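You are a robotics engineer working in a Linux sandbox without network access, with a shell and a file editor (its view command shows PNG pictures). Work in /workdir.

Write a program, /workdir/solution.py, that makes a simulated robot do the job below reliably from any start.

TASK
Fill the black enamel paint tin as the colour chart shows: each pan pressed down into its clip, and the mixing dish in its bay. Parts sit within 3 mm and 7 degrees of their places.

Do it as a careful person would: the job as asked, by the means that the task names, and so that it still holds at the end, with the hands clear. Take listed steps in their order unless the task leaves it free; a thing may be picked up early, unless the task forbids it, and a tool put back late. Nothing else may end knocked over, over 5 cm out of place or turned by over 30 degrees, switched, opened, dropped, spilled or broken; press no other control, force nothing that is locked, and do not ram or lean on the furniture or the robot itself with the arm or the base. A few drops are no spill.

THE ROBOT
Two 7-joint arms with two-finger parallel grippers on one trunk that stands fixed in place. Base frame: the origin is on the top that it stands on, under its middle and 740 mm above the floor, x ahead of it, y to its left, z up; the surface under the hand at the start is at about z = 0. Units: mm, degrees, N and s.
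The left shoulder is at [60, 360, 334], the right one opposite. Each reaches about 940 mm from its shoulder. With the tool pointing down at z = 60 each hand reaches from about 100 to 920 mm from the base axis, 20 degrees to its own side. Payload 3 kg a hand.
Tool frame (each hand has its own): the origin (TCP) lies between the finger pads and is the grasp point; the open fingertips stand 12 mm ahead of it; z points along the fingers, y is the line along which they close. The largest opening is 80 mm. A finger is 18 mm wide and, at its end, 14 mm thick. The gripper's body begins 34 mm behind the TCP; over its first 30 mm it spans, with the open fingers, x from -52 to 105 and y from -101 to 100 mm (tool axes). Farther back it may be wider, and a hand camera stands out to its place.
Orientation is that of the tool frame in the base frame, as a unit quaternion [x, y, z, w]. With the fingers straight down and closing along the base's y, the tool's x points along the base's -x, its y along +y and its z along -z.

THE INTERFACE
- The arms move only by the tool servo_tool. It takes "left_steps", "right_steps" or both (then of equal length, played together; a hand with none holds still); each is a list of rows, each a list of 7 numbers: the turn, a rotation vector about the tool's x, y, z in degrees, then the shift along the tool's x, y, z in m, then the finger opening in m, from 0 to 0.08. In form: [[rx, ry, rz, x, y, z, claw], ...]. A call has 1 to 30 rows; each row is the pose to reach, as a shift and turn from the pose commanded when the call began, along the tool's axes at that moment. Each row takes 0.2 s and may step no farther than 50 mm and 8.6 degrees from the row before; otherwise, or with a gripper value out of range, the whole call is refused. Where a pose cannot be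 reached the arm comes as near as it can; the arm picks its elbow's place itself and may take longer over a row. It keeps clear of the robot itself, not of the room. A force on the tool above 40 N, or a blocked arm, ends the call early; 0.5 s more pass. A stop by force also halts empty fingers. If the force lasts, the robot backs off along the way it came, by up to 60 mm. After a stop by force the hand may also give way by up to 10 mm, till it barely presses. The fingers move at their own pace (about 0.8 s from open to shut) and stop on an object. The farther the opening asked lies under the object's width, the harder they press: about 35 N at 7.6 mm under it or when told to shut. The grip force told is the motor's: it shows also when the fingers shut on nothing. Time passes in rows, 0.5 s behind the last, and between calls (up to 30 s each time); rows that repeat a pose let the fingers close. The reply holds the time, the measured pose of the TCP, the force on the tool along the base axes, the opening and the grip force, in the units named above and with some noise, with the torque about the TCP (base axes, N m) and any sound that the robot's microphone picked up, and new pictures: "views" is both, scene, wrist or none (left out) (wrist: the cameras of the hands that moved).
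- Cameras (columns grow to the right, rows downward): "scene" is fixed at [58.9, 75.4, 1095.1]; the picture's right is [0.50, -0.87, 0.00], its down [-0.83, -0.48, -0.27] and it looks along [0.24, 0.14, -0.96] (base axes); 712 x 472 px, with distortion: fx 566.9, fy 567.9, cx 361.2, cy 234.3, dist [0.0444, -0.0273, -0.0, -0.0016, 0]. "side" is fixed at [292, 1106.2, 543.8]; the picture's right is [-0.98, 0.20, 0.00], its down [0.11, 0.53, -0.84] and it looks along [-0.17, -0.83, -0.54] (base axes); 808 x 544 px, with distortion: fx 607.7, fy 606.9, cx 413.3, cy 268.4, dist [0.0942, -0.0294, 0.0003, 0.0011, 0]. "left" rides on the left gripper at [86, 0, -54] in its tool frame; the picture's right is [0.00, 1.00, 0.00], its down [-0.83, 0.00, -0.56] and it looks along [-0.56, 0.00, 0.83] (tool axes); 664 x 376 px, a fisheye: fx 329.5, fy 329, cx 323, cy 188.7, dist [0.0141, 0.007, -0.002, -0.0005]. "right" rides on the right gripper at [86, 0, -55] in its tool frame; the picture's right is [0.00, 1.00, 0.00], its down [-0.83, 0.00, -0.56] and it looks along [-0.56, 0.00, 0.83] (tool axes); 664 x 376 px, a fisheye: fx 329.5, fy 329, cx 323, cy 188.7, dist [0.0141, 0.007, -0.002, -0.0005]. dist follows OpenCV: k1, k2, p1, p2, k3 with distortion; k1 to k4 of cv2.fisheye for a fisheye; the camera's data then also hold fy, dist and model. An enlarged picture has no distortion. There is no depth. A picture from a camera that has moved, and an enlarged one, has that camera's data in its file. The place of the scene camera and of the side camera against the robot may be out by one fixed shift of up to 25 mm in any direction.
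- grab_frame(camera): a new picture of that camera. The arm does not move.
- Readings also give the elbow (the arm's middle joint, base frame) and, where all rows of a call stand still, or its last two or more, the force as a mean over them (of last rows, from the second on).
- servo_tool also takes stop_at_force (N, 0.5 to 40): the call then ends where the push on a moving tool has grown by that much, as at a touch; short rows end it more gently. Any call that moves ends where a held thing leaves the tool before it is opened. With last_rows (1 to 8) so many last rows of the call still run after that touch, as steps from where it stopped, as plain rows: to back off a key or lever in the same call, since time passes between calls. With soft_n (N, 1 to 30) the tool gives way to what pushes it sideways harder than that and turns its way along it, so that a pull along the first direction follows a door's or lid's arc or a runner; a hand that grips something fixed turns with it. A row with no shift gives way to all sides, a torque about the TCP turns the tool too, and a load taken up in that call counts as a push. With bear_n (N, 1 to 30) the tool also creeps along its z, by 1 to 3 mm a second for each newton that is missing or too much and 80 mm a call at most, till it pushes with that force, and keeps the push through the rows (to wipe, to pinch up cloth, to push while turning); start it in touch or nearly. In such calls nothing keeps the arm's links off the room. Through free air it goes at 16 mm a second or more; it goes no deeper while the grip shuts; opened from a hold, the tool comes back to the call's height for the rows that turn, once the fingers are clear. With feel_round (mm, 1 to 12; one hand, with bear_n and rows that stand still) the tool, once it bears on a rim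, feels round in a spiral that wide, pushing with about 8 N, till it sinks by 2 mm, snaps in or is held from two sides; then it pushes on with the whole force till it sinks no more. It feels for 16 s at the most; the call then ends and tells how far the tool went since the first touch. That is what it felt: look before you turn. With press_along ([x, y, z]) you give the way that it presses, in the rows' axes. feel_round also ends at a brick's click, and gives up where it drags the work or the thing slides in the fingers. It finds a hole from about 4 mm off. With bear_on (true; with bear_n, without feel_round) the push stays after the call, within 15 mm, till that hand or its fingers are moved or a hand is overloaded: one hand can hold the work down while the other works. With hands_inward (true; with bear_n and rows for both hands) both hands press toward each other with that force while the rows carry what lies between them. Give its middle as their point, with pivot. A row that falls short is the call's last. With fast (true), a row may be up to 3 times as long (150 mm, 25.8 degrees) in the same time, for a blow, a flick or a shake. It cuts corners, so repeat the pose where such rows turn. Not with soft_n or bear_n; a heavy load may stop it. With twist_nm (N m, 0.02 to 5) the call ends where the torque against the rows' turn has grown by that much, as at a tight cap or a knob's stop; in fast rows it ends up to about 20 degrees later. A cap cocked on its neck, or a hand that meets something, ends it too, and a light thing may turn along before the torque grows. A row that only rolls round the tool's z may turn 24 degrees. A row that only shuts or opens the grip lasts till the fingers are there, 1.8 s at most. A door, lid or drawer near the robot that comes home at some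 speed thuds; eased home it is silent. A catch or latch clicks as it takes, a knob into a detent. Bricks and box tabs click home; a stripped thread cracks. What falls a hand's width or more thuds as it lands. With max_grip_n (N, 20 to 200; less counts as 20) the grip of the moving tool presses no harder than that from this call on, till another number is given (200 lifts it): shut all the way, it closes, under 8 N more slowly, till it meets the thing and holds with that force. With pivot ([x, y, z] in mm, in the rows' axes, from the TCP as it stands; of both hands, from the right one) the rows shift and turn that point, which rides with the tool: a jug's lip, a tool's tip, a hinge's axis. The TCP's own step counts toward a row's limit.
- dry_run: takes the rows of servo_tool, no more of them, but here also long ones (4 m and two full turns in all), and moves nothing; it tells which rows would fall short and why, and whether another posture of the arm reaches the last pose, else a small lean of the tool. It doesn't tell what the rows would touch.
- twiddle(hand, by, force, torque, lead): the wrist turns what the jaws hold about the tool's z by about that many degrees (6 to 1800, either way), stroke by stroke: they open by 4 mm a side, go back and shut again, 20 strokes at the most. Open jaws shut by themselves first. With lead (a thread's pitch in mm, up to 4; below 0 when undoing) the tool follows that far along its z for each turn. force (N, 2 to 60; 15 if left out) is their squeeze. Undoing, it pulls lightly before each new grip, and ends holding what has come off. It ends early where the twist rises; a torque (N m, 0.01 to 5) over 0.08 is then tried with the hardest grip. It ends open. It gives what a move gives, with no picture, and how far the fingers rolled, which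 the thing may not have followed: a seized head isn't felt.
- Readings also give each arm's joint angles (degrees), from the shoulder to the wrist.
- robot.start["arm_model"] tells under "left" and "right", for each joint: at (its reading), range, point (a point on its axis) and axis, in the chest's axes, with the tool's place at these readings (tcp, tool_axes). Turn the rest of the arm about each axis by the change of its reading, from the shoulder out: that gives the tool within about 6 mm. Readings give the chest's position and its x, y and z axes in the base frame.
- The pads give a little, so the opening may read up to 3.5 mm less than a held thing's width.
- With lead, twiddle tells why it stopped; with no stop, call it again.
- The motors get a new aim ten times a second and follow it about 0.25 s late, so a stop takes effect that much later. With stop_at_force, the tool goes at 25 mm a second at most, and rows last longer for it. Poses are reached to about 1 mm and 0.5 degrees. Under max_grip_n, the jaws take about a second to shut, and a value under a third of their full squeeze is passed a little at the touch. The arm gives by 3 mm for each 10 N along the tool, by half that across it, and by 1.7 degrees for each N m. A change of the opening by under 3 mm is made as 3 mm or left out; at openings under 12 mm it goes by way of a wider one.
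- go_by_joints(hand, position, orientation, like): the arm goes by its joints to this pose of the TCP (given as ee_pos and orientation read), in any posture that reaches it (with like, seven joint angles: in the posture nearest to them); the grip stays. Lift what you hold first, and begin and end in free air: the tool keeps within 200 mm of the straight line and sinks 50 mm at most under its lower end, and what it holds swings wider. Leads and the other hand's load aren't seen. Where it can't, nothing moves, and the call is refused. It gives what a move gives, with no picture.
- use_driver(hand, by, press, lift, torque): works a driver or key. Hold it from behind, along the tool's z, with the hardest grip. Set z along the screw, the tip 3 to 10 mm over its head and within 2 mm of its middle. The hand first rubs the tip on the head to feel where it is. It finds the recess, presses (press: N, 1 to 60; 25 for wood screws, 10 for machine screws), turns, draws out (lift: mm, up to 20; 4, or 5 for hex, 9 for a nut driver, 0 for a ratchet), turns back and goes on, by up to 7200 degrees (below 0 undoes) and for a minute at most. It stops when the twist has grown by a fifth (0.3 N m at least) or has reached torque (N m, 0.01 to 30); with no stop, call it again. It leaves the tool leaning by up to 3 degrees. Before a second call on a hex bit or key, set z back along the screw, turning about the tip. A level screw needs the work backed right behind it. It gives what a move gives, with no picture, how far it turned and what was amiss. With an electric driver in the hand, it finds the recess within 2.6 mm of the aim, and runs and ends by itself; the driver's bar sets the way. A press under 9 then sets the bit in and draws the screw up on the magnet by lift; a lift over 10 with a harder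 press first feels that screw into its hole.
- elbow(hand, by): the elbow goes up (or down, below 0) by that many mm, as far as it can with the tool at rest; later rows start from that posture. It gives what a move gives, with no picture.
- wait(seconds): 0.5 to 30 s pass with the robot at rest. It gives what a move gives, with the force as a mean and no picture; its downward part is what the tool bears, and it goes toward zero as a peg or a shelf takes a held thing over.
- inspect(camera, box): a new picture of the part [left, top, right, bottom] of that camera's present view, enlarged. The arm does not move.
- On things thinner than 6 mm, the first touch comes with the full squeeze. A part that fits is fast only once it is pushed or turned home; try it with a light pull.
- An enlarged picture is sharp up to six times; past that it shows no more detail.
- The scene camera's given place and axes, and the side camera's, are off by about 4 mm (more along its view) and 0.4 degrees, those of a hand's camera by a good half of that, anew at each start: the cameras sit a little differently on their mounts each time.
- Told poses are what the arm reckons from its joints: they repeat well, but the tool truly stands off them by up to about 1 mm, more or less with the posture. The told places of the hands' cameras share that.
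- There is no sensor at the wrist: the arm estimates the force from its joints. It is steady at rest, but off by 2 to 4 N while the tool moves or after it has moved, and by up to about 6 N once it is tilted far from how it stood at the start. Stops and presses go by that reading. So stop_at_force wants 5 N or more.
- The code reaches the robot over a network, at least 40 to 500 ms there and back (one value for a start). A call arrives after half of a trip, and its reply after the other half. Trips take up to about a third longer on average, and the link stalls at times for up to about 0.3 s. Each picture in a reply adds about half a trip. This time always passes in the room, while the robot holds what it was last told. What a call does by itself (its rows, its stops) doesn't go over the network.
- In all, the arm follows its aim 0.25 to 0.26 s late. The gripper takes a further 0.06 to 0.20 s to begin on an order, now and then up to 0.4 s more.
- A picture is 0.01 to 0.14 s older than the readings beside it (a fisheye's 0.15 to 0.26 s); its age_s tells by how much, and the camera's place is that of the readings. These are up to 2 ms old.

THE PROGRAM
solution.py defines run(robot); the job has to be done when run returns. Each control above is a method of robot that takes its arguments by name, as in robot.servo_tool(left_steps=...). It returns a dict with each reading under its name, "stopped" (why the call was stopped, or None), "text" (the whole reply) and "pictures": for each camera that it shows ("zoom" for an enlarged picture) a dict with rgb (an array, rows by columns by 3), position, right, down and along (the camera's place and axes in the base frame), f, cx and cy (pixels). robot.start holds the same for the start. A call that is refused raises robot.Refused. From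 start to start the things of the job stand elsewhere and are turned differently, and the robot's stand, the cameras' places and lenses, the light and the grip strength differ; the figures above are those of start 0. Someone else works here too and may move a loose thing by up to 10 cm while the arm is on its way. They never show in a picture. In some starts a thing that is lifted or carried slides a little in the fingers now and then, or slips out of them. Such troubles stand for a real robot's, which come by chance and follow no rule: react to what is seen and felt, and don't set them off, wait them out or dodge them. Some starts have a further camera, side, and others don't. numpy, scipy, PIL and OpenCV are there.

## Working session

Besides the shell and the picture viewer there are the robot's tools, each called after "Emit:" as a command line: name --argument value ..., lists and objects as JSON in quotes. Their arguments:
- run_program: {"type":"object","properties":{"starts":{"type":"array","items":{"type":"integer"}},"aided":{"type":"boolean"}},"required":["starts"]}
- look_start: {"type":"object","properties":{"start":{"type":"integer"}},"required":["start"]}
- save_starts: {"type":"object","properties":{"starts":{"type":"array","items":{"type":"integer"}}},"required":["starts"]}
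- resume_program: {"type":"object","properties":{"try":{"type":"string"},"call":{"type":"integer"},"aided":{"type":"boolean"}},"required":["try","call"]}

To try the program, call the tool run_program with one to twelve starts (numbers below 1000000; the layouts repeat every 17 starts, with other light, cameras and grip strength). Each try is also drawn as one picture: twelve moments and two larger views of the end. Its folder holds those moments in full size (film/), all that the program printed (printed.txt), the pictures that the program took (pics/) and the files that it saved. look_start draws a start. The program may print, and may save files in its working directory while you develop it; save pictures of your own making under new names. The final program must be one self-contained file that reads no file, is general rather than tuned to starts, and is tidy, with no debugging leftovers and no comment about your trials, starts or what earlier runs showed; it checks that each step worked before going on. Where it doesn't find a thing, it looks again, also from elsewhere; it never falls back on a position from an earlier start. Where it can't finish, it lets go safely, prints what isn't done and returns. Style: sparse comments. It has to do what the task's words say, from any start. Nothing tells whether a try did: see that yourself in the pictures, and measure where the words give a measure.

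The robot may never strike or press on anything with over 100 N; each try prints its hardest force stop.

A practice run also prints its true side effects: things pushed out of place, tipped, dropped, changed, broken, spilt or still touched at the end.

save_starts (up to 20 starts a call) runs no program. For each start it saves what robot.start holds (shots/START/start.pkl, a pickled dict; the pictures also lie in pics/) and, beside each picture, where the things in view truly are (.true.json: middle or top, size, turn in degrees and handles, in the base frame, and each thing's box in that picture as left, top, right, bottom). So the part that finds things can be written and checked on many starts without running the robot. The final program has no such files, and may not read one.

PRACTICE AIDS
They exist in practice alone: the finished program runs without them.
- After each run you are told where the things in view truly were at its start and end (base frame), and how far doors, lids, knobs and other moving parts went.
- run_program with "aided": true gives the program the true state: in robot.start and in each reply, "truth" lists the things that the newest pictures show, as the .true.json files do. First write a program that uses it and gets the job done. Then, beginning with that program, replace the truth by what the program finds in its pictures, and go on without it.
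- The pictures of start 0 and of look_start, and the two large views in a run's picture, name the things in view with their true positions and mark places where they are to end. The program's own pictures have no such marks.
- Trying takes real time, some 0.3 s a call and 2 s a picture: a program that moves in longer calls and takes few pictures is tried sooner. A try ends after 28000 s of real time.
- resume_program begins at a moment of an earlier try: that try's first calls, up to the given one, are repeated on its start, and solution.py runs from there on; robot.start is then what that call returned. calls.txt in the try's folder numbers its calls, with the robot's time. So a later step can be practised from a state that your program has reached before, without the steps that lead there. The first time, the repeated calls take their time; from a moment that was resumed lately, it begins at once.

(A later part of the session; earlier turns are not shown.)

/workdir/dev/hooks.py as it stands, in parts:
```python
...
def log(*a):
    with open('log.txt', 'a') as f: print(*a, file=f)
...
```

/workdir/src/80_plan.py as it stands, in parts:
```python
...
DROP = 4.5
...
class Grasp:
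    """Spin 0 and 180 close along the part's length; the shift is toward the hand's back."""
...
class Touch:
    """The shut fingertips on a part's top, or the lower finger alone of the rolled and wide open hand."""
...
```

Emit:
run_program --starts '[0,2,4,5,8,9,11,12,13,14]'

```text
start 0: the program ran to its end; ended at 1282 s after 796 calls; force stops 0; side effects: none; picture: runs/026_start0/film.png
truly, at the start (base frame, mm): black enamel paint tin middle [301.0, 264.0, 11.0], turned -97.0 degrees; lemon watercolour pan middle [371.0, 437.0, 6.0], turned -129.0 degrees; orange watercolour pan middle [387.0, 541.0, 6.0], turned 117.0 degrees; scarlet watercolour pan middle [348.0, 63.0, 12.0], turned -91.0 degrees; rose watercolour pan middle [382.0, 592.0, 6.0], turned -86.0 degrees; violet watercolour pan middle [226.0, -80.0, 12.0], turned -26.0 degrees; cobalt watercolour pan middle [174.0, -173.0, 6.0], turned -64.0 degrees; sky watercolour pan middle [448.0, 95.0, 6.0], turned -129.0 degrees; teal watercolour pan middle [108.0, 605.0, 6.0], turned -154.0 degrees; lime watercolour pan middle [236.0, 562.0, 12.0], turned -33.0 degrees; forest watercolour pan middle [537.0, -60.0, 6.0], turned -81.0 degrees; ochre watercolour pan middle [258.0, 679.0, 6.0], turned 36.0 degrees; sienna watercolour pan middle [422.0, 441.0, 6.0], turned -78.0 degrees; maroon watercolour pan middle [83.0, -21.0, 6.0], turned -144.0 degrees; grey watercolour pan middle [229.0, 507.0, 12.0], turned -160.0 degrees; black watercolour pan middle [270.0, -196.0, 6.0], turned -174.0 degrees
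truly, at the end (base frame, mm): black enamel paint tin middle [301.0, 264.0, 11.0], turned -97.0 degrees; lemon watercolour pan middle [371.0, 437.0, 6.0], turned -129.0 degrees; orange watercolour pan middle [387.0, 541.0, 6.0], turned 117.0 degrees; scarlet watercolour pan middle [335.0, 324.0, 14.0], turned -97.0 degrees; rose watercolour pan middle [382.0, 592.0, 6.0], turned -86.0 degrees; violet watercolour pan middle [329.0, 280.0, 14.0], turned -97.0 degrees; cobalt watercolour pan middle [174.0, -173.0, 6.0], turned -64.0 degrees; sky watercolour pan middle [448.0, 95.0, 6.0], turned -129.0 degrees; teal watercolour pan middle [108.0, 605.0, 6.0], turned -154.0 degrees; lime watercolour pan middle [236.0, 562.0, 12.0], turned -33.0 degrees; forest watercolour pan middle [288.0, 353.0, 14.0], turned -97.0 degrees; ochre watercolour pan middle [258.0, 679.0, 6.0], turned 36.0 degrees; sienna watercolour pan middle [422.0, 441.0, 6.0], turned -78.0 degrees; maroon watercolour pan middle [83.0, -21.0, 6.0], turned -144.0 degrees; grey watercolour pan middle [229.0, 507.0, 12.0], turned -160.0 degrees; black watercolour pan middle [270.0, -196.0, 6.0], turned -174.0 degrees
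chosen ['pan 8 of the lower row', 'pan 5 of the upper row', 'pan 3 of the upper row', 'pan 2 of the lower row', 'the dish']
A step failed (the part was lost); looking again.
A step failed (the part was lost); looking again.
A step failed (the fingers did not close on the part); looking again.
A step failed (the part was lost); looking again.
A step failed (the part was lost); looking again.
A step failed (the part was lost); looking again.
doubt set() missing []

start 2: the program ran to its end; ended at 1695 s after 1060 calls; force stops 0; side effects: none; picture: runs/026_start2/film.png
truly, at the start (base frame, mm): black enamel paint tin middle [273.0, 160.0, 11.0], turned -89.0 degrees; lemon watercolour pan middle [401.0, 548.0, 6.0], turned 1.0 degrees; orange watercolour pan middle [76.0, 468.0, 6.0], turned -76.0 degrees; scarlet watercolour pan middle [263.0, -131.0, 12.0], turned 26.0 degrees; rose watercolour pan middle [236.0, 499.0, 12.0], turned -103.0 degrees; violet watercolour pan middle [84.0, 104.0, 6.0], turned -73.0 degrees; cobalt watercolour pan middle [288.0, -55.0, 12.0], turned 151.0 degrees; sky watercolour pan middle [246.0, -23.0, 12.0], turned -95.0 degrees; teal watercolour pan middle [158.0, 102.0, 6.0], turned 9.0 degrees; lime watercolour pan middle [408.0, 342.0, 6.0], turned -137.0 degrees; forest watercolour pan middle [79.0, 36.0, 6.0], turned 87.0 degrees; ochre watercolour pan middle [113.0, 237.0, 6.0], turned -6.0 degrees; sienna watercolour pan middle [408.0, 400.0, 6.0], turned -10.0 degrees; maroon watercolour pan middle [180.0, -224.0, 6.0], turned -166.0 degrees; grey watercolour pan middle [305.0, 568.0, 6.0], turned -79.0 degrees; black watercolour pan middle [85.0, -49.0, 6.0], turned -37.0 degrees
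truly, at the end (base frame, mm): black enamel paint tin middle [274.0, 160.0, 11.0], turned -89.0 degrees; lemon watercolour pan middle [401.0, 548.0, 6.0], turned 1.0 degrees; orange watercolour pan middle [76.0, 468.0, 6.0], turned -76.0 degrees; scarlet watercolour pan middle [263.0, -131.0, 12.0], turned 26.0 degrees; rose watercolour pan middle [236.0, 500.0, 12.0], turned -103.0 degrees; violet watercolour pan middle [298.0, 178.0, 14.0], turned -89.0 degrees; cobalt watercolour pan middle [147.0, 282.0, 10.0], turned -154.0 degrees; sky watercolour pan middle [299.0, 134.0, 14.0], turned 91.0 degrees; teal watercolour pan middle [299.0, 112.0, 14.0], turned -89.0 degrees; lime watercolour pan middle [408.0, 342.0, 6.0], turned -137.0 degrees; forest watercolour pan middle [79.0, 36.0, 6.0], turned 87.0 degrees; ochre watercolour pan middle [113.0, 237.0, 6.0], turned -6.0 degrees; sienna watercolour pan middle [408.0, 400.0, 6.0], turned -10.0 degrees; maroon watercolour pan middle [180.0, -224.0, 6.0], turned -166.0 degrees; grey watercolour pan middle [305.0, 568.0, 6.0], turned -79.0 degrees; black watercolour pan middle [85.0, -49.0, 6.0], turned -37.0 degrees
chosen ['pan 7 of the upper row', 'pan 5 of the upper row', 'pan 8 of the upper row', 'pan 6 of the upper row', 'pan 8 of the lower row', 'the dish']
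A step failed (the part was lost); looking again.
A step failed (the part was lost); looking again.
A step failed (the part was lost); looking again.
A step failed (there is no way to get there); looking again.
A step failed (the part was lost); looking again.
A step failed (the part was lost); looking again.
A step failed (the part was lost); looking again.
A step failed (the fingers did not close on the part); looking again.
A step failed (the hand did not get to the part); looking again.
doubt set() missing ['pan 6 of the upper row']

start 4: the program ran to its end; ended at 1667 s after 995 calls; force stops 0; side effects: none; picture: runs/026_start4/film.png
truly, at the start (base frame, mm): black enamel paint tin middle [363.0, 17.0, 11.0], turned 7.0 degrees; lemon watercolour pan middle [477.0, 325.0, 6.0], turned 1.0 degrees; orange watercolour pan middle [110.0, 222.0, 6.0], turned -52.0 degrees; scarlet watercolour pan middle [310.0, -278.0, 12.0], turned 83.0 degrees; rose watercolour pan middle [397.0, 467.0, 6.0], turned 24.0 degrees; violet watercolour pan middle [369.0, -392.0, 6.0], turned 174.0 degrees; cobalt watercolour pan middle [243.0, -180.0, 12.0], turned -93.0 degrees; sky watercolour pan middle [469.0, -130.0, 6.0], turned -107.0 degrees; teal watercolour pan middle [317.0, 238.0, 12.0], turned -179.0 degrees; lime watercolour pan middle [264.0, 344.0, 12.0], turned -45.0 degrees; forest watercolour pan middle [178.0, -153.0, 6.0], turned 6.0 degrees; ochre watercolour pan middle [423.0, 312.0, 6.0], turned -150.0 degrees; sienna watercolour pan middle [410.0, 387.0, 6.0], turned -40.0 degrees; maroon watercolour pan middle [319.0, -229.0, 12.0], turned 17.0 degrees; grey watercolour pan middle [250.0, 492.0, 6.0], turned 81.0 degrees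; black watercolour pan middle [147.0, 145.0, 6.0], turned -111.0 degrees
truly, at the end (base frame, mm): black enamel paint tin middle [362.0, 17.0, 11.0], turned 7.0 degrees; lemon watercolour pan middle [477.0, 325.0, 6.0], turned 1.0 degrees; orange watercolour pan middle [110.0, 222.0, 6.0], turned -52.0 degrees; scarlet watercolour pan middle [310.0, -278.0, 12.0], turned 83.0 degrees; rose watercolour pan middle [397.0, 467.0, 6.0], turned 24.0 degrees; violet watercolour pan middle [369.0, -392.0, 6.0], turned 174.0 degrees; cobalt watercolour pan middle [243.0, -180.0, 12.0], turned -93.0 degrees; sky watercolour pan middle [469.0, -130.0, 6.0], turned -107.0 degrees; teal watercolour pan middle [317.0, 238.0, 12.0], turned -179.0 degrees; lime watercolour pan middle [264.0, 344.0, 12.0], turned -45.0 degrees; forest watercolour pan middle [279.0, -19.0, 14.0], turned -173.0 degrees; ochre watercolour pan middle [302.0, -16.0, 14.0], turned 7.0 degrees; sienna watercolour pan middle [324.0, -13.0, 14.0], turned -173.0 degrees; maroon watercolour pan middle [347.0, -11.0, 14.0], turned 7.0 degrees; grey watercolour pan middle [250.0, 492.0, 6.0], turned 81.0 degrees; black watercolour pan middle [390.0, -5.0, 14.0], turned 7.0 degrees
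chosen ['pan 5 of the lower row', 'pan 3 of the lower row', 'pan 4 of the lower row', 'pan 2 of the lower row', 'pan 7 of the lower row', 'the dish']
A step failed (the part was lost); looking again.
A step failed (the right arm was stopped: stopped (right hand): the held thing left the tool; the commanded pose is now the measured one); looking again.
A step failed (the part was lost); looking again.
A step failed (the part was lost); looking again.
A step failed (the part was lost); looking again.
A step failed (the part is not where it was); looking again.
A step failed (the part was lost); looking again.
A step failed (something is in the way); looking again.
A step failed (the right hand was stopped: stopped in row 6 (right hand): the force on the tool changed by as much as was asked; the commanded pose now lies on the row's line, as far along as the tool got); looking again.
A step failed (the hand did not get to the part); looking again.
A step failed (the left hand was stopped: stopped in row 8 (left hand): the force on the tool changed by as much as was asked; the commanded pose now lies on the row's line, as far along as the tool got); looking again.
A step failed (the left hand was stopped: stopped in row 8 (left hand): the force on the tool changed by as much as was asked; the commanded pose now lies on the row's line, as far along as the tool got); looking again.
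A step failed (the part was lost); looking again.
A step failed (the right arm was stopped: stopped (right hand): the held thing left the tool; the commanded pose is now the measured one); looking again.
doubt set() missing []

start 5: the program ran to its end; ended at 1817 s after 1217 calls; force stops 0; side effects: none; picture: runs/026_start5/film.png
truly, at the start (base frame, mm): black enamel paint tin middle [307.0, 157.0, 11.0], turned -85.0 degrees; lemon watercolour pan middle [460.0, 550.0, 6.0], turned 39.0 degrees; orange watercolour pan middle [169.0, 29.0, 6.0], turned 165.0 degrees; scarlet watercolour pan middle [25.0, -151.0, 6.0], turned -169.0 degrees; rose watercolour pan middle [404.0, 591.0, 6.0], turned 164.0 degrees; violet watercolour pan middle [297.0, -129.0, 12.0], turned 177.0 degrees; cobalt watercolour pan middle [288.0, -29.0, 12.0], turned 144.0 degrees; sky watercolour pan middle [221.0, -271.0, 6.0], turned -91.0 degrees; teal watercolour pan middle [180.0, 543.0, 6.0], turned -143.0 degrees; lime watercolour pan middle [435.0, 368.0, 6.0], turned 114.0 degrees; forest watercolour pan middle [467.0, -22.0, 6.0], turned 158.0 degrees; ochre watercolour pan middle [447.0, 425.0, 6.0], turned 40.0 degrees; sienna watercolour pan middle [329.0, 353.0, 12.0], turned 160.0 degrees; maroon watercolour pan middle [475.0, -232.0, 6.0], turned -44.0 degrees; grey watercolour pan middle [185.0, 314.0, 6.0], turned 167.0 degrees; black watercolour pan middle [177.0, -226.0, 6.0], turned -78.0 degrees
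truly, at the end (base frame, mm): black enamel paint tin middle [306.0, 158.0, 11.0], turned -85.0 degrees; lemon watercolour pan middle [460.0, 550.0, 6.0], turned 39.0 degrees; orange watercolour pan middle [169.0, 29.0, 6.0], turned 165.0 degrees; scarlet watercolour pan middle [25.0, -151.0, 6.0], turned -169.0 degrees; rose watercolour pan middle [404.0, 591.0, 6.0], turned 164.0 degrees; violet watercolour pan middle [348.0, 62.0, 12.0], turned 174.0 degrees; cobalt watercolour pan middle [281.0, -70.0, 12.0], turned -135.0 degrees; sky watercolour pan middle [221.0, -271.0, 6.0], turned -91.0 degrees; teal watercolour pan middle [180.0, 543.0, 6.0], turned -143.0 degrees; lime watercolour pan middle [435.0, 368.0, 6.0], turned 114.0 degrees; forest watercolour pan middle [274.0, 241.0, 14.0], turned -85.0 degrees; ochre watercolour pan middle [447.0, 425.0, 6.0], turned 40.0 degrees; sienna watercolour pan middle [278.0, 197.0, 14.0], turned -85.0 degrees; maroon watercolour pan middle [280.0, 174.0, 14.0], turned 95.0 degrees; grey watercolour pan middle [185.0, 314.0, 6.0], turned 167.0 degrees; black watercolour pan middle [284.0, 130.0, 14.0], turned 95.0 degrees
chosen ['pan 4 of the lower row', 'pan 5 of the upper row', 'pan 5 of the lower row', 'pan 2 of the lower row', 'pan 7 of the lower row', 'the dish']
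A step failed (the part was lost); looking again.
A step failed (the part was lost); looking again.
A step failed (the part was lost); looking again.
A step failed (the part was lost); looking again.
A step failed (the part was lost); looking again.
A step failed (the part was lost); looking again.
A step failed (something lies in the place); looking again.
A step failed (something lies in the place); looking again.
A step failed (something lies in the place); looking again.
A step failed (something lies in the place); looking again.
A step failed (something lies in the place); looking again.
A step failed (something is in the way); looking again.
A step failed (something lies in the place); looking again.
A step failed (something lies in the place); looking again.
doubt set() missing ['pan 5 of the upper row', 'the dish']

start 8: the program ran to its end; ended at 2236 s after 1357 calls; force stops 0; side effects: none; picture: runs/026_start8/film.png
truly, at the start (base frame, mm): black enamel paint tin middle [270.0, 160.0, 11.0], turned -90.0 degrees; lemon watercolour pan middle [307.0, 476.0, 12.0], turned 116.0 degrees; orange watercolour pan middle [406.0, 407.0, 6.0], turned -41.0 degrees; scarlet watercolour pan middle [273.0, -153.0, 12.0], turned 125.0 degrees; rose watercolour pan middle [180.0, 508.0, 6.0], turned -121.0 degrees; violet watercolour pan middle [428.0, -256.0, 6.0], turned -67.0 degrees; cobalt watercolour pan middle [168.0, -232.0, 6.0], turned 180.0 degrees; sky watercolour pan middle [116.0, 0.0, 6.0], turned 132.0 degrees; teal watercolour pan middle [378.0, 461.0, 6.0], turned -166.0 degrees; lime watercolour pan middle [380.0, 552.0, 6.0], turned 11.0 degrees; forest watercolour pan middle [375.0, -108.0, 12.0], turned -167.0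 degrees; ochre watercolour pan middle [74.0, 212.0, 6.0], turned -126.0 degrees; sienna watercolour pan middle [254.0, 576.0, 6.0], turned 26.0 degrees; maroon watercolour pan middle [136.0, 88.0, 6.0], turned 179.0 degrees; grey watercolour pan middle [405.0, 332.0, 6.0], turned -144.0 degrees; black watercolour pan middle [306.0, -94.0, 12.0], turned -41.0 degrees
truly, at the end (base frame, mm): black enamel paint tin middle [269.0, 160.0, 11.0], turned -89.0 degrees; lemon watercolour pan middle [307.0, 476.0, 12.0], turned 116.0 degrees; orange watercolour pan middle [406.0, 407.0, 6.0], turned -41.0 degrees; scarlet watercolour pan middle [273.0, -153.0, 12.0], turned 125.0 degrees; rose watercolour pan middle [180.0, 508.0, 6.0], turned -121.0 degrees; violet watercolour pan middle [293.0, 179.0, 14.0], turned -89.0 degrees; cobalt watercolour pan middle [168.0, -232.0, 6.0], turned 180.0 degrees; sky watercolour pan middle [116.0, 0.0, 6.0], turned 132.0 degrees; teal watercolour pan middle [294.0, 111.0, 14.0], turned 91.0 degrees; lime watercolour pan middle [380.0, 552.0, 6.0], turned 11.0 degrees; forest watercolour pan middle [160.0, -30.0, 6.0], turned -135.0 degrees; ochre watercolour pan middle [74.0, 212.0, 6.0], turned -126.0 degrees; sienna watercolour pan middle [254.0, 576.0, 6.0], turned 26.0 degrees; maroon watercolour pan middle [243.0, 178.0, 14.0], turned 91.0 degrees; grey watercolour pan middle [405.0, 332.0, 6.0], turned -144.0 degrees; black watercolour pan middle [244.0, 133.0, 14.0], turned 91.0 degrees
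chosen ['pan 7 of the lower row', 'pan 8 of the upper row', 'pan 5 of the lower row', 'pan 5 of the upper row', 'pan 2 of the lower row', 'the dish']
A step failed (the part was lost); looking again.
A step failed (the part is not where it was); looking again.
A step failed (the part was lost); looking again.
A step failed (something lies in the place); looking again.
A step failed (something lies in the place); looking again.
A step failed (the part was lost); looking again.
A step failed (the part was lost); looking again.
A step failed (the part was lost); looking again.
A step failed (the right hand was stopped: stopped in row 4 (right hand): the force on the tool changed by as much as was asked; the commanded pose now lies on the row's line, as far along as the tool got); looking again.
A step failed (something lies in the place); looking again.
A step failed (something lies in the place); looking again.
A step failed (something lies in the place); looking again.
A step failed (something lies in the place); looking again.
A step failed (something lies in the place); looking again.
A step failed (the part was lost); looking again.
doubt set() missing ['pan 2 of the lower row']

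start 9: the program ran to its end; ended at 729 s after 483 calls; force stops 1, the hardest at 50 N; side effects: none; picture: runs/026_start9/film.png
truly, at the start (base frame, mm): black enamel paint tin middle [310.0, 264.0, 11.0], turned -91.0 degrees; lemon watercolour pan middle [294.0, 507.0, 12.0], turned 6.0 degrees; orange watercolour pan middle [270.0, 679.0, 6.0], turned 164.0 degrees; scarlet watercolour pan middle [229.0, 29.0, 12.0], turned 82.0 degrees; rose watercolour pan middle [191.0, 218.0, 6.0], turned -121.0 degrees; violet watercolour pan middle [100.0, 106.0, 6.0], turned 95.0 degrees; cobalt watercolour pan middle [315.0, -1.0, 12.0], turned -153.0 degrees; sky watercolour pan middle [93.0, 8.0, 6.0], turned 28.0 degrees; teal watercolour pan middle [380.0, 515.0, 6.0], turned -33.0 degrees; lime watercolour pan middle [376.0, 447.0, 6.0], turned 13.0 degrees; forest watercolour pan middle [473.0, 66.0, 6.0], turned 28.0 degrees; ochre watercolour pan middle [481.0, 658.0, 6.0], turned -85.0 degrees; sienna watercolour pan middle [211.0, 522.0, 12.0], turned -15.0 degrees; maroon watercolour pan middle [400.0, -25.0, 12.0], turned 56.0 degrees; grey watercolour pan middle [298.0, 598.0, 12.0], turned 16.0 degrees; black watercolour pan middle [230.0, -24.0, 12.0], turned 169.0 degrees
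truly, at the end (base frame, mm): black enamel paint tin middle [310.0, 264.0, 11.0], turned -91.0 degrees; lemon watercolour pan middle [294.0, 507.0, 12.0], turned 6.0 degrees; orange watercolour pan middle [270.0, 679.0, 6.0], turned 164.0 degrees; scarlet watercolour pan middle [201.0, 270.0, 6.0], turned 0.0 degrees; rose watercolour pan middle [191.0, 218.0, 6.0], turned -121.0 degrees; violet watercolour pan middle [100.0, 106.0, 6.0], turned 95.0 degrees; cobalt watercolour pan middle [335.0, 260.0, 14.0], turned 89.0 degrees; sky watercolour pan middle [93.0, 8.0, 6.0], turned 28.0 degrees; teal watercolour pan middle [289.0, 465.0, 16.0], turned -32.0 degrees; lime watercolour pan middle [376.0, 447.0, 6.0], turned 13.0 degrees; forest watercolour pan middle [473.0, 66.0, 6.0], turned 28.0 degrees; ochre watercolour pan middle [481.0, 658.0, 6.0], turned -85.0 degrees; sienna watercolour pan middle [211.0, 522.0, 12.0], turned -15.0 degrees; maroon watercolour pan middle [285.0, 283.0, 14.0], turned 89.0 degrees; grey watercolour pan middle [298.0, 598.0, 12.0], turned 16.0 degrees; black watercolour pan middle [353.0, 273.0, 23.0], turned -85.0 degrees
chosen ['pan 8 of the upper row', 'pan 3 of the upper row', 'pan 6 of the upper row', 'pan 5 of the lower row', 'pan 7 of the lower row', 'the dish']
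A step failed (the part was lost); looking again.
A step failed (the part was lost); looking again.
A step failed (the part was lost); looking again.
A step failed (the part was lost); looking again.
A step failed (the part was lost); looking again.
A step failed (the part was lost); looking again.
A step failed (the left arm was stopped: stopped (left hand): the force on the tool passed its limit at 50 N (the readings are from after the stop); the commanded pose is now the measured one); looking again.
doubt set() missing ['pan 8 of the upper row', 'pan 3 of the upper row', 'pan 7 of the lower row', 'the dish']

start 11: the program ran to its end; ended at 1745 s after 1180 calls; force stops 0; side effects: none; picture: runs/026_start11/film.png
truly, at the start (base frame, mm): black enamel paint tin middle [295.0, 62.0, 11.0], turned -92.0 degrees; lemon watercolour pan middle [139.0, 433.0, 6.0], turned -9.0 degrees; orange watercolour pan middle [466.0, 318.0, 6.0], turned -41.0 degrees; scarlet watercolour pan middle [344.0, -287.0, 12.0], turned -18.0 degrees; rose watercolour pan middle [387.0, 304.0, 6.0], turned 131.0 degrees; violet watercolour pan middle [442.0, -172.0, 6.0], turned 31.0 degrees; cobalt watercolour pan middle [249.0, -221.0, 12.0], turned 28.0 degrees; sky watercolour pan middle [300.0, -367.0, 6.0], turned 139.0 degrees; teal watercolour pan middle [247.0, 323.0, 12.0], turned -13.0 degrees; lime watercolour pan middle [269.0, 477.0, 6.0], turned 129.0 degrees; forest watercolour pan middle [181.0, 110.0, 6.0], turned 122.0 degrees; ochre watercolour pan middle [279.0, 248.0, 12.0], turned -94.0 degrees; sienna watercolour pan middle [78.0, 141.0, 6.0], turned 118.0 degrees; maroon watercolour pan middle [453.0, -107.0, 6.0], turned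 78.0 degrees; grey watercolour pan middle [391.0, 249.0, 6.0], turned 150.0 degrees; black watercolour pan middle [225.0, -406.0, 6.0], turned -5.0 degrees
truly, at the end (base frame, mm): black enamel paint tin middle [295.0, 62.0, 11.0], turned -92.0 degrees; lemon watercolour pan middle [139.0, 433.0, 6.0], turned -9.0 degrees; orange watercolour pan middle [466.0, 318.0, 6.0], turned -41.0 degrees; scarlet watercolour pan middle [344.0, -287.0, 12.0], turned -18.0 degrees; rose watercolour pan middle [387.0, 304.0, 6.0], turned 131.0 degrees; violet watercolour pan middle [320.0, 80.0, 14.0], turned 88.0 degrees; cobalt watercolour pan middle [320.0, 57.0, 14.0], turned 88.0 degrees; sky watercolour pan middle [319.0, 34.0, 14.0], turned 88.0 degrees; teal watercolour pan middle [247.0, 323.0, 12.0], turned -13.0 degrees; lime watercolour pan middle [269.0, 477.0, 6.0], turned 129.0 degrees; forest watercolour pan middle [350.0, 86.0, 25.0], turned -83.0 degrees; ochre watercolour pan middle [279.0, 248.0, 12.0], turned -94.0 degrees; sienna watercolour pan middle [271.0, 104.0, 14.0], turned -92.0 degrees; maroon watercolour pan middle [453.0, -107.0, 6.0], turned 78.0 degrees; grey watercolour pan middle [391.0, 249.0, 6.0], turned 150.0 degrees; black watercolour pan middle [225.0, -406.0, 6.0], turned -5.0 degrees
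chosen ['pan 6 of the upper row', 'pan 2 of the lower row', 'pan 4 of the lower row', 'pan 5 of the upper row', 'pan 7 of the upper row', 'the dish']
A step failed (the part was lost); looking again.
A step failed (the part was lost); looking again.
A step failed (the part was lost); looking again.
A step failed (the part was lost); looking again.
A step failed (something is in the way); looking again.
A step failed (the part was lost); looking again.
A step failed (the part was lost); looking again.
A step failed (the tin is not where it was); looking again.
A step failed (the tin is not where it was); looking again.
doubt set() missing ['pan 2 of the lower row']

start 12: the program ran to its end; ended at 1025 s after 612 calls; force stops 0; side effects: none; picture: runs/026_start12/film.png
truly, at the start (base frame, mm): black enamel paint tin middle [279.0, 264.0, 11.0], turned -84.0 degrees; lemon watercolour pan middle [171.0, 357.0, 6.0], turned -160.0 degrees; orange watercolour pan middle [225.0, 457.0, 12.0], turned -15.0 degrees; scarlet watercolour pan middle [76.0, -63.0, 6.0], turned 154.0 degrees; rose watercolour pan middle [79.0, 637.0, 6.0], turned 52.0 degrees; violet watercolour pan middle [482.0, 69.0, 6.0], turned 24.0 degrees; cobalt watercolour pan middle [346.0, -174.0, 6.0], turned -91.0 degrees; sky watercolour pan middle [197.0, -164.0, 6.0], turned -10.0 degrees; teal watercolour pan middle [390.0, 556.0, 6.0], turned -2.0 degrees; lime watercolour pan middle [238.0, 556.0, 12.0], turned -35.0 degrees; forest watercolour pan middle [36.0, 231.0, 6.0], turned 82.0 degrees; ochre watercolour pan middle [321.0, 464.0, 12.0], turned -13.0 degrees; sienna watercolour pan middle [294.0, 691.0, 6.0], turned 100.0 degrees; maroon watercolour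 pan middle [526.0, 87.0, 6.0], turned 178.0 degrees; grey watercolour pan middle [374.0, 628.0, 6.0], turned 171.0 degrees; black watercolour pan middle [275.0, -199.0, 6.0], turned -78.0 degrees
truly, at the end (base frame, mm): black enamel paint tin middle [279.0, 264.0, 11.0], turned -84.0 degrees; lemon watercolour pan middle [171.0, 357.0, 6.0], turned -160.0 degrees; orange watercolour pan middle [225.0, 457.0, 12.0], turned -15.0 degrees; scarlet watercolour pan middle [76.0, -63.0, 6.0], turned 154.0 degrees; rose watercolour pan middle [79.0, 637.0, 6.0], turned 52.0 degrees; violet watercolour pan middle [302.0, 285.0, 14.0], turned 96.0 degrees; cobalt watercolour pan middle [346.0, -174.0, 6.0], turned -91.0 degrees; sky watercolour pan middle [197.0, -164.0, 6.0], turned -10.0 degrees; teal watercolour pan middle [309.0, 218.0, 14.0], turned 96.0 degrees; lime watercolour pan middle [238.0, 556.0, 12.0], turned -35.0 degrees; forest watercolour pan middle [36.0, 231.0, 6.0], turned 82.0 degrees; ochre watercolour pan middle [321.0, 464.0, 12.0], turned -13.0 degrees; sienna watercolour pan middle [294.0, 691.0, 6.0], turned 100.0 degrees; maroon watercolour pan middle [526.0, 87.0, 6.0], turned 178.0 degrees; grey watercolour pan middle [374.0, 628.0, 6.0], turned 171.0 degrees; black watercolour pan middle [275.0, -199.0, 6.0], turned -78.0 degrees
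chosen ['pan 8 of the lower row', 'pan 8 of the upper row', 'pan 5 of the upper row', 'the dish']
A step failed (the part was lost); looking again.
A step failed (the part is not where it was); looking again.
A step failed (the part was lost); looking again.
A step failed (the part was lost); looking again.
A step failed (the part was lost); looking again.
A step failed (something lies in the place); looking again.
A step failed (something lies in the place); looking again.
A step failed (something lies in the place); looking again.
A step failed (something is in the way); looking again.
A step failed (something is in the way); looking again.
A step failed (the part was lost); looking again.
A step failed (something lies in the place); looking again.
doubt set() missing []

start 13: the program ran to its end; ended at 2114 s after 1326 calls; force stops 0; side effects: none; picture: runs/026_start13/film.png
truly, at the start (base frame, mm): black enamel paint tin middle [280.0, 147.0, 11.0], turned -90.0 degrees; lemon watercolour pan middle [372.0, 324.0, 6.0], turned -160.0 degrees; orange watercolour pan middle [384.0, 468.0, 6.0], turned 99.0 degrees; scarlet watercolour pan middle [91.0, -122.0, 6.0], turned -175.0 degrees; rose watercolour pan middle [244.0, 410.0, 12.0], turned -31.0 degrees; violet watercolour pan middle [389.0, -266.0, 6.0], turned 125.0 degrees; cobalt watercolour pan middle [303.0, -108.0, 12.0], turned 72.0 degrees; sky watercolour pan middle [179.0, -264.0, 6.0], turned 170.0 degrees; teal watercolour pan middle [260.0, 573.0, 6.0], turned -101.0 degrees; lime watercolour pan middle [435.0, 373.0, 6.0], turned 171.0 degrees; forest watercolour pan middle [256.0, -25.0, 12.0], turned -8.0 degrees; ochre watercolour pan middle [331.0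, 549.0, 6.0], turned 9.0 degrees; sienna watercolour pan middle [107.0, 214.0, 6.0], turned 99.0 degrees; maroon watercolour pan middle [247.0, -133.0, 12.0], turned 0.0 degrees; grey watercolour pan middle [255.0, 351.0, 12.0], turned -64.0 degrees; black watercolour pan middle [73.0, -178.0, 6.0], turned -148.0 degrees
truly, at the end (base frame, mm): black enamel paint tin middle [280.0, 147.0, 11.0], turned -90.0 degrees; lemon watercolour pan middle [305.0, 256.0, 14.0], turned 90.0 degrees; orange watercolour pan middle [384.0, 468.0, 6.0], turned 99.0 degrees; scarlet watercolour pan middle [91.0, -122.0, 6.0], turned -175.0 degrees; rose watercolour pan middle [244.0, 410.0, 12.0], turned -31.0 degrees; violet watercolour pan middle [389.0, -266.0, 6.0], turned 125.0 degrees; cobalt watercolour pan middle [306.0, 144.0, 14.0], turned 90.0 degrees; sky watercolour pan middle [179.0, -264.0, 6.0], turned 170.0 degrees; teal watercolour pan middle [306.0, 99.0, 14.0], turned 90.0 degrees; lime watercolour pan middle [435.0, 373.0, 6.0], turned 171.0 degrees; forest watercolour pan middle [256.0, -25.0, 12.0], turned -7.0 degrees; ochre watercolour pan middle [331.0, 549.0, 6.0], turned 9.0 degrees; sienna watercolour pan middle [107.0, 214.0, 6.0], turned 99.0 degrees; maroon watercolour pan middle [255.0, 165.0, 14.0], turned 90.0 degrees; grey watercolour pan middle [255.0, 351.0, 12.0], turned -64.0 degrees; black watercolour pan middle [256.0, 120.0, 14.0], turned 90.0 degrees
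chosen ['pan 5 of the lower row', 'pan 7 of the lower row', 'pan 6 of the upper row', 'pan 1 of the upper row', 'pan 8 of the upper row', 'the dish']
A step failed (the part was lost); looking again.
A step failed (the part was lost); looking again.
A step failed (the part was lost); looking again.
A step failed (the part was lost); looking again.
A step failed (the part was lost); looking again.
A step failed (something lies in the place); looking again.
A step failed (the part was lost); looking again.
doubt set() missing []

start 14: the program ran to its end; ended at 734 s after 477 calls; force stops 0; side effects: none; picture: runs/026_start14/film.png
truly, at the start (base frame, mm): black enamel paint tin middle [292.0, 357.0, 11.0], turned -78.0 degrees; lemon watercolour pan middle [164.0, 286.0, 6.0], turned 176.0 degrees; orange watercolour pan middle [393.0, 590.0, 6.0], turned -109.0 degrees; scarlet watercolour pan middle [444.0, 129.0, 6.0], turned 1.0 degrees; rose watercolour pan middle [394.0, 541.0, 6.0], turned -81.0 degrees; violet watercolour pan middle [574.0, 79.0, 6.0], turned -54.0 degrees; cobalt watercolour pan middle [277.0, -37.0, 6.0], turned -8.0 degrees; sky watercolour pan middle [326.0, 31.0, 12.0], turned -112.0 degrees; teal watercolour pan middle [353.0, 763.0, 6.0], turned 18.0 degrees; lime watercolour pan middle [130.0, 544.0, 6.0], turned -82.0 degrees; forest watercolour pan middle [336.0, 177.0, 12.0], turned 75.0 degrees; ochre watercolour pan middle [431.0, 648.0, 6.0], turned 140.0 degrees; sienna watercolour pan middle [322.0, 632.0, 12.0], turned -164.0 degrees; maroon watercolour pan middle [246.0, 163.0, 12.0], turned -101.0 degrees; grey watercolour pan middle [22.0, 696.0, 6.0], turned -84.0 degrees; black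 watercolour pan middle [401.0, -50.0, 6.0], turned -123.0 degrees
truly, at the end (base frame, mm): black enamel paint tin middle [292.0, 358.0, 11.0], turned -78.0 degrees; lemon watercolour pan middle [164.0, 286.0, 6.0], turned 176.0 degrees; orange watercolour pan middle [393.0, 590.0, 6.0], turned -109.0 degrees; scarlet watercolour pan middle [444.0, 129.0, 6.0], turned 1.0 degrees; rose watercolour pan middle [394.0, 541.0, 6.0], turned -81.0 degrees; violet watercolour pan middle [312.0, 382.0, 14.0], turned -78.0 degrees; cobalt watercolour pan middle [277.0, -37.0, 6.0], turned -8.0 degrees; sky watercolour pan middle [322.0, 337.0, 14.0], turned 102.0 degrees; teal watercolour pan middle [353.0, 763.0, 6.0], turned 18.0 degrees; lime watercolour pan middle [130.0, 544.0, 6.0], turned -82.0 degrees; forest watercolour pan middle [336.0, 177.0, 12.0], turned 75.0 degrees; ochre watercolour pan middle [431.0, 648.0, 6.0], turned 140.0 degrees; sienna watercolour pan middle [322.0, 632.0, 12.0], turned -164.0 degrees; maroon watercolour pan middle [264.0, 371.0, 14.0], turned 102.0 degrees; grey watercolour pan middle [22.0, 696.0, 6.0], turned -84.0 degrees; black watercolour pan middle [273.0, 327.0, 14.0], turned 102.0 degrees
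chosen ['pan 7 of the upper row', 'pan 5 of the upper row', 'pan 5 of the lower row', 'pan 7 of the lower row', 'the dish']
A step failed (there is no way to get there); looking again.
A step failed (the part was lost); looking again.
A step failed (the part was lost); looking again.
A step failed (the part was lost); looking again.
A step failed (the part was lost); looking again.
doubt set() missing []
```

```bash
cd /workdir; cat > dev/ev.sh <<'E'
#!/bin/bash
# ev.sh RUN_startS [from line] : compact event list
tail -n +1 /workdir/runs/$1/log.txt | grep -n -E "TROUBLE|no route|no view|== |examine|^block|DROP|SHORT|CRASH" | grep -v ":dry" | awk -F: -v a=${2:-0} -v b=${3:-99999} '$1>=a && $1<=b' | sed 's/np.float64//g; s/array//g; s/np.int64//g; s/Grasp(spin=\([-0-9]*\), lean=(*\([-0-9]*\)[^[]*) /s\1l\2 /; s/Touch([^[]*) //; s/[()]//g; s/\.,/,/g; s/\. / /g; s/\.\]/]/g; s/  */ /g; s/TROUBLE/T/; s/examine/ex/' | cut -c1-80 | tr '\n' '|'; echo
E
chmod +x dev/ev.sh; for s in 9 5; do echo "--- $s"; dev/ev.sh 026_start$s; done; tail -32 runs/026_start9/log.txt | cut -c1-170 | grep -v -E "^picture"
```

```text
--- 9
72:== direct 5 left s0l10 19 [312.8 -0.7 6 ]|88:DROP 5 [427 195 0] [431 200 156]|89:T the part was lost |105:block 1.39 19.0 [469 284 10]|106:block 0.94 12.0 [470 286 5]|107:ex 3 [469 287 10] 1.39, 19, [469, 286, 10]|108:== stage None right s270l0 3 [468.5 286.3 10.5] [320 30 0]|133:== direct 2 right s0l0 8 [228.6 29.1 6 ]|150:DROP 2 [364 322 0] [364 322 132]|151:T the part was lost |166:block 0.99 19.0 [306 354 9]|167:ex 3 [364 322 132] 0.99, 19, [309, 353, 9]|178:block 1.06 19.0 [307 353 10]|179:ex 3 [309 353 9] 1.06, 19, [310, 353, 11]|180:== stage None right s180l-10 2 [309.5 353.1 11 ] [200 270 0]|205:no view [190.27890804 272.82813858 10 ]|209:no view [190.27890804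 272.82813858 10 ]|214:no view [190.27890804 272.82813858 10 ]|217:no view [190.27890804 272.82813858 10 ]|218:ex 1 [200 270 0] None|219:== direct 5 right s0l0 4 [320 30.6 6 ]|252:== direct 12 right s0l10 8 [398.6 -24.9 6 ]|268:DROP 12 [340 -30 0] [346 -29 131]|269:T the part was lost |284:ex 3 [346 -29 131] None|299:ex 3 [373 -27 68] None|313:ex 3 [400 -25 6] None|328:ex 3 [326 25 0] None|343:ex 3 [ 259 -131 0] None|358:block 0.92 12.0 [537 125 11]|359:block 0.94 12.0 [537 143 11]|360:block 0.84 12.0 [529 146 9]|361:block 0.76 12.0 [533 117 11]|362:ex 3 [515 17 0] None|383:ex 3 [137 73 0] None|394:no view [201.51874901 260.98711884 10 ]|396:no view [201.51874901 260.98711884 10 ]|401:no view [201.51874901 260.98711884 10 ]|404:no view [201.51874901 260.98711884 10 ]|405:ex 1 [200 271 0] None|406:== direct 7 left s180l10 17 [378.3 513.7 0 ]|426:DROP 7 [287 373 0] [281 370 119]|427:T the part was lost |434:no view [210.01364748 272.07757949 10 ]|436:no view [210.01364748 272.07757949 10 ]|441:no view [210.01364748 272.07757949 10 ]|444:no view [210.01364748 272.07757949 10 ]|445:ex 1 [200 272 0] None|446:== direct 12 right s0l0 5 [345.4 -29.7 6 ]|479:== direct 14 right s180l0 5 [228.6 -24 6 ]|497:DROP 14 [285 377 0] [285 377 138]|498:T the part was lost |504:no view [200.92620582 280.15674282 10 ]|507:no view [200.92620582 280.15674282 10 ]|512:no view [200.92620582 280.15674282 10 ]|515:no view [200.92620582 280.15674282 10 ]|516:ex 1 [200 270 0] None|517:== direct 16 left s180l0 15 [ 255 -185.7 0 ]|536:DROP 16 [253 179 0] [254 179 80]|537:T the part was lost |539:T the left arm was stopped: stopped left hand: the force on the tool passed |549:no view [206.43905173 261.67149863 10 ]|551:no view [206.43905173 261.67149863 10 ]|556:no view [206.43905173 261.67149863 10 ]|559:no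 view [206.43905173 261.67149863 10 ]|560:ex 1 [201 270 0] None|566:no view [208.75149831 276.36982313 10 ]|568:no view [208.75149831 276.36982313 10 ]|573:no view [208.75149831 276.36982313 10 ]|576:no view [208.75149831 276.36982313 10 ]|577:ex 1 [200 272 0] None|583:no view [197.70743445 280.87682873 10 ]|585:no view [197.70743445 280.87682873 10 ]|590:no view [197.70743445 280.87682873 10 ]|593:no view [197.70743445 280.87682873 10 ]|594:ex 1 [201 271 0] None|600:no view [191.17169331 269.49392544 10 ]|602:no view [191.17169331 269.49392544 10 ]|607:no view [191.17169331 269.49392544 10 ]|610:no view [191.17169331 269.49392544 10 ]|611:ex 1 [201 272 0] None|617:no view [201.72969195 261.5738042 10 ]|619:no view [201.72969195 261.5738042 10 ]|624:no view [201.72969195 261.5738042 10 ]|627:no view [201.72969195 261.5738042 10 ]|628:ex 1 [201 272 0] None|
--- 5
72:== direct 4 left s180l10 9 [ 296.9 -126.8 6 ]|88:DROP 4 [340 62 0] [346 61 130]|89:T the part was lost |105:block 1.47 19.0 [349 61 4]|106:ex 3 [345 60 10] 1.47, 19, [347, 61, 5]|107:== direct 12 left s0l10 17 [ 475.9 -231.8 0 ]|124:DROP 12 [282 156 0] [287 156 115]|125:T the part was lost |136:block 1.08 19.0 [286 123 8]|137:block 0.75 12.0 [253 185 7]|138:ex 3 [347 61 5] 1.08, 19, [285, 126, 9]|139:== stage None right s90l0 3 [285.2 126.3 9 ] [180 110 0]|173:block 1.52 19.0 [182 108 -2]|174:ex 3 [180 109 0] 1.52, 19, [180, 109, 0]|175:== stage None right s90l0 -1 [180.2 109.4 0 ] [180 110 0]|206:block 1.41 19.0 [180 109 -2]|207:ex 3 [181 110 0] 1.41, 19, [180, 111, 0]|208:== roll right s180l-25 [19 30 12] [180.3 110.8 0 ] [180 110 9]|226:no route right [ 66 38 25 117 -56 76 -29] [-14 70 69 150 43 -16 47]|232:no route right [ 55 47 41 113 -66 88 -17] [ 83 23 -20 144 113 50 20]|261:block 1.49 12.0 [185 100 -1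]|262:ex 3 [180 110 0] 1.49, 12, [185, 103, 0]|263:== roll right s180l-5 [12 30 19] [184.5 102.6 0 ] [180 110 5]|289:== direct 9 right s180l0 3 [465.6 -22.8 0 ]|304:DROP 9 [ 300 -110 0] [ 300 -110 142]|305:T the part was lost |320:ex 3 [ 300 -110 142] None|334:block 1.08 19.0 [349 60 4]|335:block 0.86 19.0 [350 59 5]|336:ex 3 [384 -65 72] 1.08, 19, [348, 60, 5]|347:block 0.83 12.0 [365 187 5]|348:block 0.77 12.0 [256 186 11]|349:block 0.76 12.0 [367 164 5]|350:block 0.77 12.0 [360 188 21]|351:ex 3 [348 60 5] None|352:== direct 9 right s0l10 7 [ 301.9 -107.8 6 ]|384:== direct 11 right s180l10 6 [329.1 351.7 6 ]|400:DROP 11 [246 221 0] [246 227 123]|401:T the part was lost |418:block 1.04 12.0 [332 240 9]|419:ex 3 [246 227 123] 1.04, 12, [333, 244, 10]|429:ex 3 [333 244 10] None|430:== direct 12 right s0l0 5 [185.5 98.6 0 ]|462:== direct 14 left s0l10 12 [ 176 -227 0]|481:DROP 14 [338 89 0] [338 84 144]|482:T the part was lost |498:block 1.32 12.0 [357 181 6]|499:ex 3 [338 84 144] 1.32, 12, [359, 180, 7]|510:block 1.27 19.0 [349 62 4]|511:block 1.35 12.0 [356 180 6]|512:block 0.96 12.0 [333 241 9]|513:block 0.86 19.0 [350 64 6]|514:ex 3 [359 180 7] 1.35, 12, [359, 180, 7]|515:== stage None right s0l10 5 [359 180.1 7.2] [180 130 0]|550:block 1.6 12.0 [178 127 -0]|551:block 0.85 12.0 [270 239 18]|552:ex 3 [181 130 0] 1.6, 12, [178, 126, 1]|553:== roll right s180l-5 [12 30 19] [178 126.3 0.6] [180 130 5]|580:== direct 14 right s0l0 4 [185.3 121 0 ]|611:== direct 16 right s0l0 2 [ 377.6 -103.3 6 ]|626:DROP 16 [361 164 0] [360 164 79]|627:T the part was lost |642:block 1.13 40.0 [352 167 17]|643:block 0.8 40.0 [325 154 12]|644:block 0.91 12.0 [331 240 8]|645:block 0.77 19.0 [382 177 13]|646:ex 3 [360 164 79] 1.13, 40, [351, 166, 18]|661:block 1.32 40.0 [353 167 18]|662:block 0.87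 19.0 [378 185 20]|663:block 0.77 40.0 [325 155 13]|664:ex 3 [366 75 55] 1.32, 40, [351, 167, 18]|679:block 1.07 19.0 [351 60 6]|680:ex 3 [371 -13 30] 1.07, 19, [347, 61, 6]|691:block 1.36 40.0 [353 167 18]|692:block 0.84 40.0 [324 154 14]|693:block 0.93 12.0 [331 241 9]|694:ex 3 [351 167 18] 1.36, 40, [351, 167, 19]|695:== stage 16 right s90l0 -1 [350.7 166.8 18.7] [120 110 0]|727:block 0.83 19.0 [345 57 9]|728:ex 3 [347 61 6] None|729:== direct 16 right s180l0 7 [120.5 110.8 0 ]|748:T something lies in the place |776:block 1.3 19.0 [350 65 8]|777:ex 3 [315 59 41] 1.3, 19, [348, 63, 9]|787:block 0.89 19.0 [346 57 9]|788:ex 3 [348 63 9] None|789:== direct 16 right s0l0 11 [ 339.9 -108.3 6 ]|808:T something lies in the place |839:block 1.53 19.0 [289 -29 7]|840:block 1.35 19.0 [345 62 6]|841:block 0.86 12.0 [288 -29 -1]|842:ex 3 [316 61 41] 1.53, 19, [289, -29, 8]|852:block 1.75 19.0 [289 -29 6]|853:block 1.3 19.0 [348 60 4]|854:block 0.9 12.0 [288 -28 -1]|855:block 0.83 19.0 [350 54 12]|856:ex 3 [289 -29 8] 1.75, 19, [289, -30, 7]|857:== stage None left s90l10 1 [288.9 -30.3 6.9] [280 -70 0]|892:block 1.35 19.0 [349 63 4]|893:ex 3 [346 58 10] 1.35, 19, [348, 63, 5]|894:== direct 16 left s270l-10 25 [118.7 108.7 0 ]|918:T something lies in the place |949:ex 3 [315 60 45] None|950:== direct 16 left s0l0 8 [ 120.6 -131.9 0 ]|969:T something lies in the place |999:ex 3 [316 60 41] None|1000:== direct 16 left s180l0 19 [ 121.7 -131.2 0 ]|1018:T something lies in the place |1031:T something is in the way |1062:ex 3 [340 -91 40] None|1073:block 1.26 19.0 [350 62 5]|1074:ex 3 [347 62 10] 1.26, 19, [348, 61, 5]|1075:== direct 16 left s90l10 37 [ 118.3 -109.9 0 ]|1095:T something lies in the place |1125:block 1.17 19.0 [351 62 5]|1126:ex 3 [348 61 5] 1.17, 19, [348, 61, 5]|1127:==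 direct 16 left s270l30 26 [ 121.9 -130.7 0 ]|1145:T something lies in the place |1175:ex 3 [311 60 45] None|1191:block 0.83 12.0 [333 242 7]|1192:ex 3 [331 220 0] None|1209:ex 3 [341 100 0] None|1225:block 1.16 12.0 [331 241 9]|1226:ex 3 [426 168 0] 1.16, 12, [332, 245, 10]|1237:block 1.11 19.0 [347 63 4]|1238:ex 3 [348 64 10] 1.11, 19, [348, 61, 5]|1249:block 0.97 12.0 [334 240 10]|1250:ex 3 [332 245 10] 0.97, 12, [333, 245, 10]|1251:== stage None right s180l0 -1 [332.7 244.7 10.1] [300 370 0]|1286:block 0.85 19.0 [352 64 8]|1287:ex 3 [348 61 5] None|1298:block 1.69 12.0 [302 368 5]|1299:ex 3 [300 370 6] 1.69, 12, [301, 368, 6]|1300:== roll right s180l-5 [12 30 19] [301.3 367.6 5.9] [300 370 5]|1326:== direct 11 right s180l10 3 [308.2 365.8 6 ]|1373:ex 3 [330 220 0] None|1389:ex 3 [348 61 10] None|1404:ex 3 [330 220 0] None|1420:block 0.89 19.0 [351 64 5]|1421:block 0.78 12.0 [360 189 21]|1422:ex 3 [349 62 10] None|1439:ex 3 [276 260 10] None|1454:ex 3 [330 220 0] None|1469:block 0.88 19.0 [351 64 6]|1470:ex 3 [349 63 10] None|
    696.8 r [222.1 251.2 230.7] w 19.8 q 74 20 0 106 0 53 -74 F [0.6, -1.9, 2.1]  
no view [191.17169331 269.49392544  10.        ]
    699.9 r [472.9 -41.4 475.8] w 19.8 q 39 -7 -2 105 0 81 -59 F [0.8, -1.5, 1.9]  
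    702.5 r [ 367.3 -360.1  642.5] w 19.8 q 0 -34 0 104 0 110 -44 F [-0.9, -1.0, 0.2]  
no view [191.17169331 269.49392544  10.        ]
examine 1 [201. 272.   0.] None
    704.9 l [380.9 337.3 225.2] w 20.1 q 2 -15 0 150 1 69 2 F [0.8, 0.2, 2.0]  
find tin 0.53 [308.6 264.6   0.9]
   old 273 0.58 new 273 0.58
no view [201.72969195 261.5738042   10.        ]
    713.6 l [367.  359.3 642.1] w 20.1 q 1 -35 0 105 0 109 -44 F [-0.5, -1.2, -0.3]  
no view [201.72969195 261.5738042   10.        ]
    715.6 r [474.5 -45.5 474.8] w 19.8 q 37 -7 0 106 0 81 -60 F [-0.3, -1.0, 0.7]  
    717.5 r [232.5 243.4 229.3] w 19.8 q 73 19 0 107 0 52 -75 F [1.0, -1.7, 0.6]  
no view [201.72969195 261.5738042   10.        ]
    719.9 r [475.4 -48.1 475.6] w 19.8 q 36 -7 0 106 0 81 -60 F [-0.3, -0.3, 0.9]  
    721.6 r [ 366.5 -361.2  642.8] w 19.8 q 1 -35 0 105 0 109 -44 F [0.9, -0.6, -0.2]  
no view [201.72969195 261.5738042   10.        ]
examine 1 [201. 272.   0.] None
    724.6 l [370.5 251.6 225.7] w 20.1 q 21 -14 0 149 -4 69 -6 F [0.9, 0.2, 0.3]  
find tin 0.53 [308.4 264.2   0.5]
   old 296 0.55 new 296 0.55
check [0.06 0.02] True
    728.8 l [366.6 359.7 642.4] w 20.1 q 0 -35 0 105 0 109 -44 F [-0.5, -0.9, -0.5]  
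```

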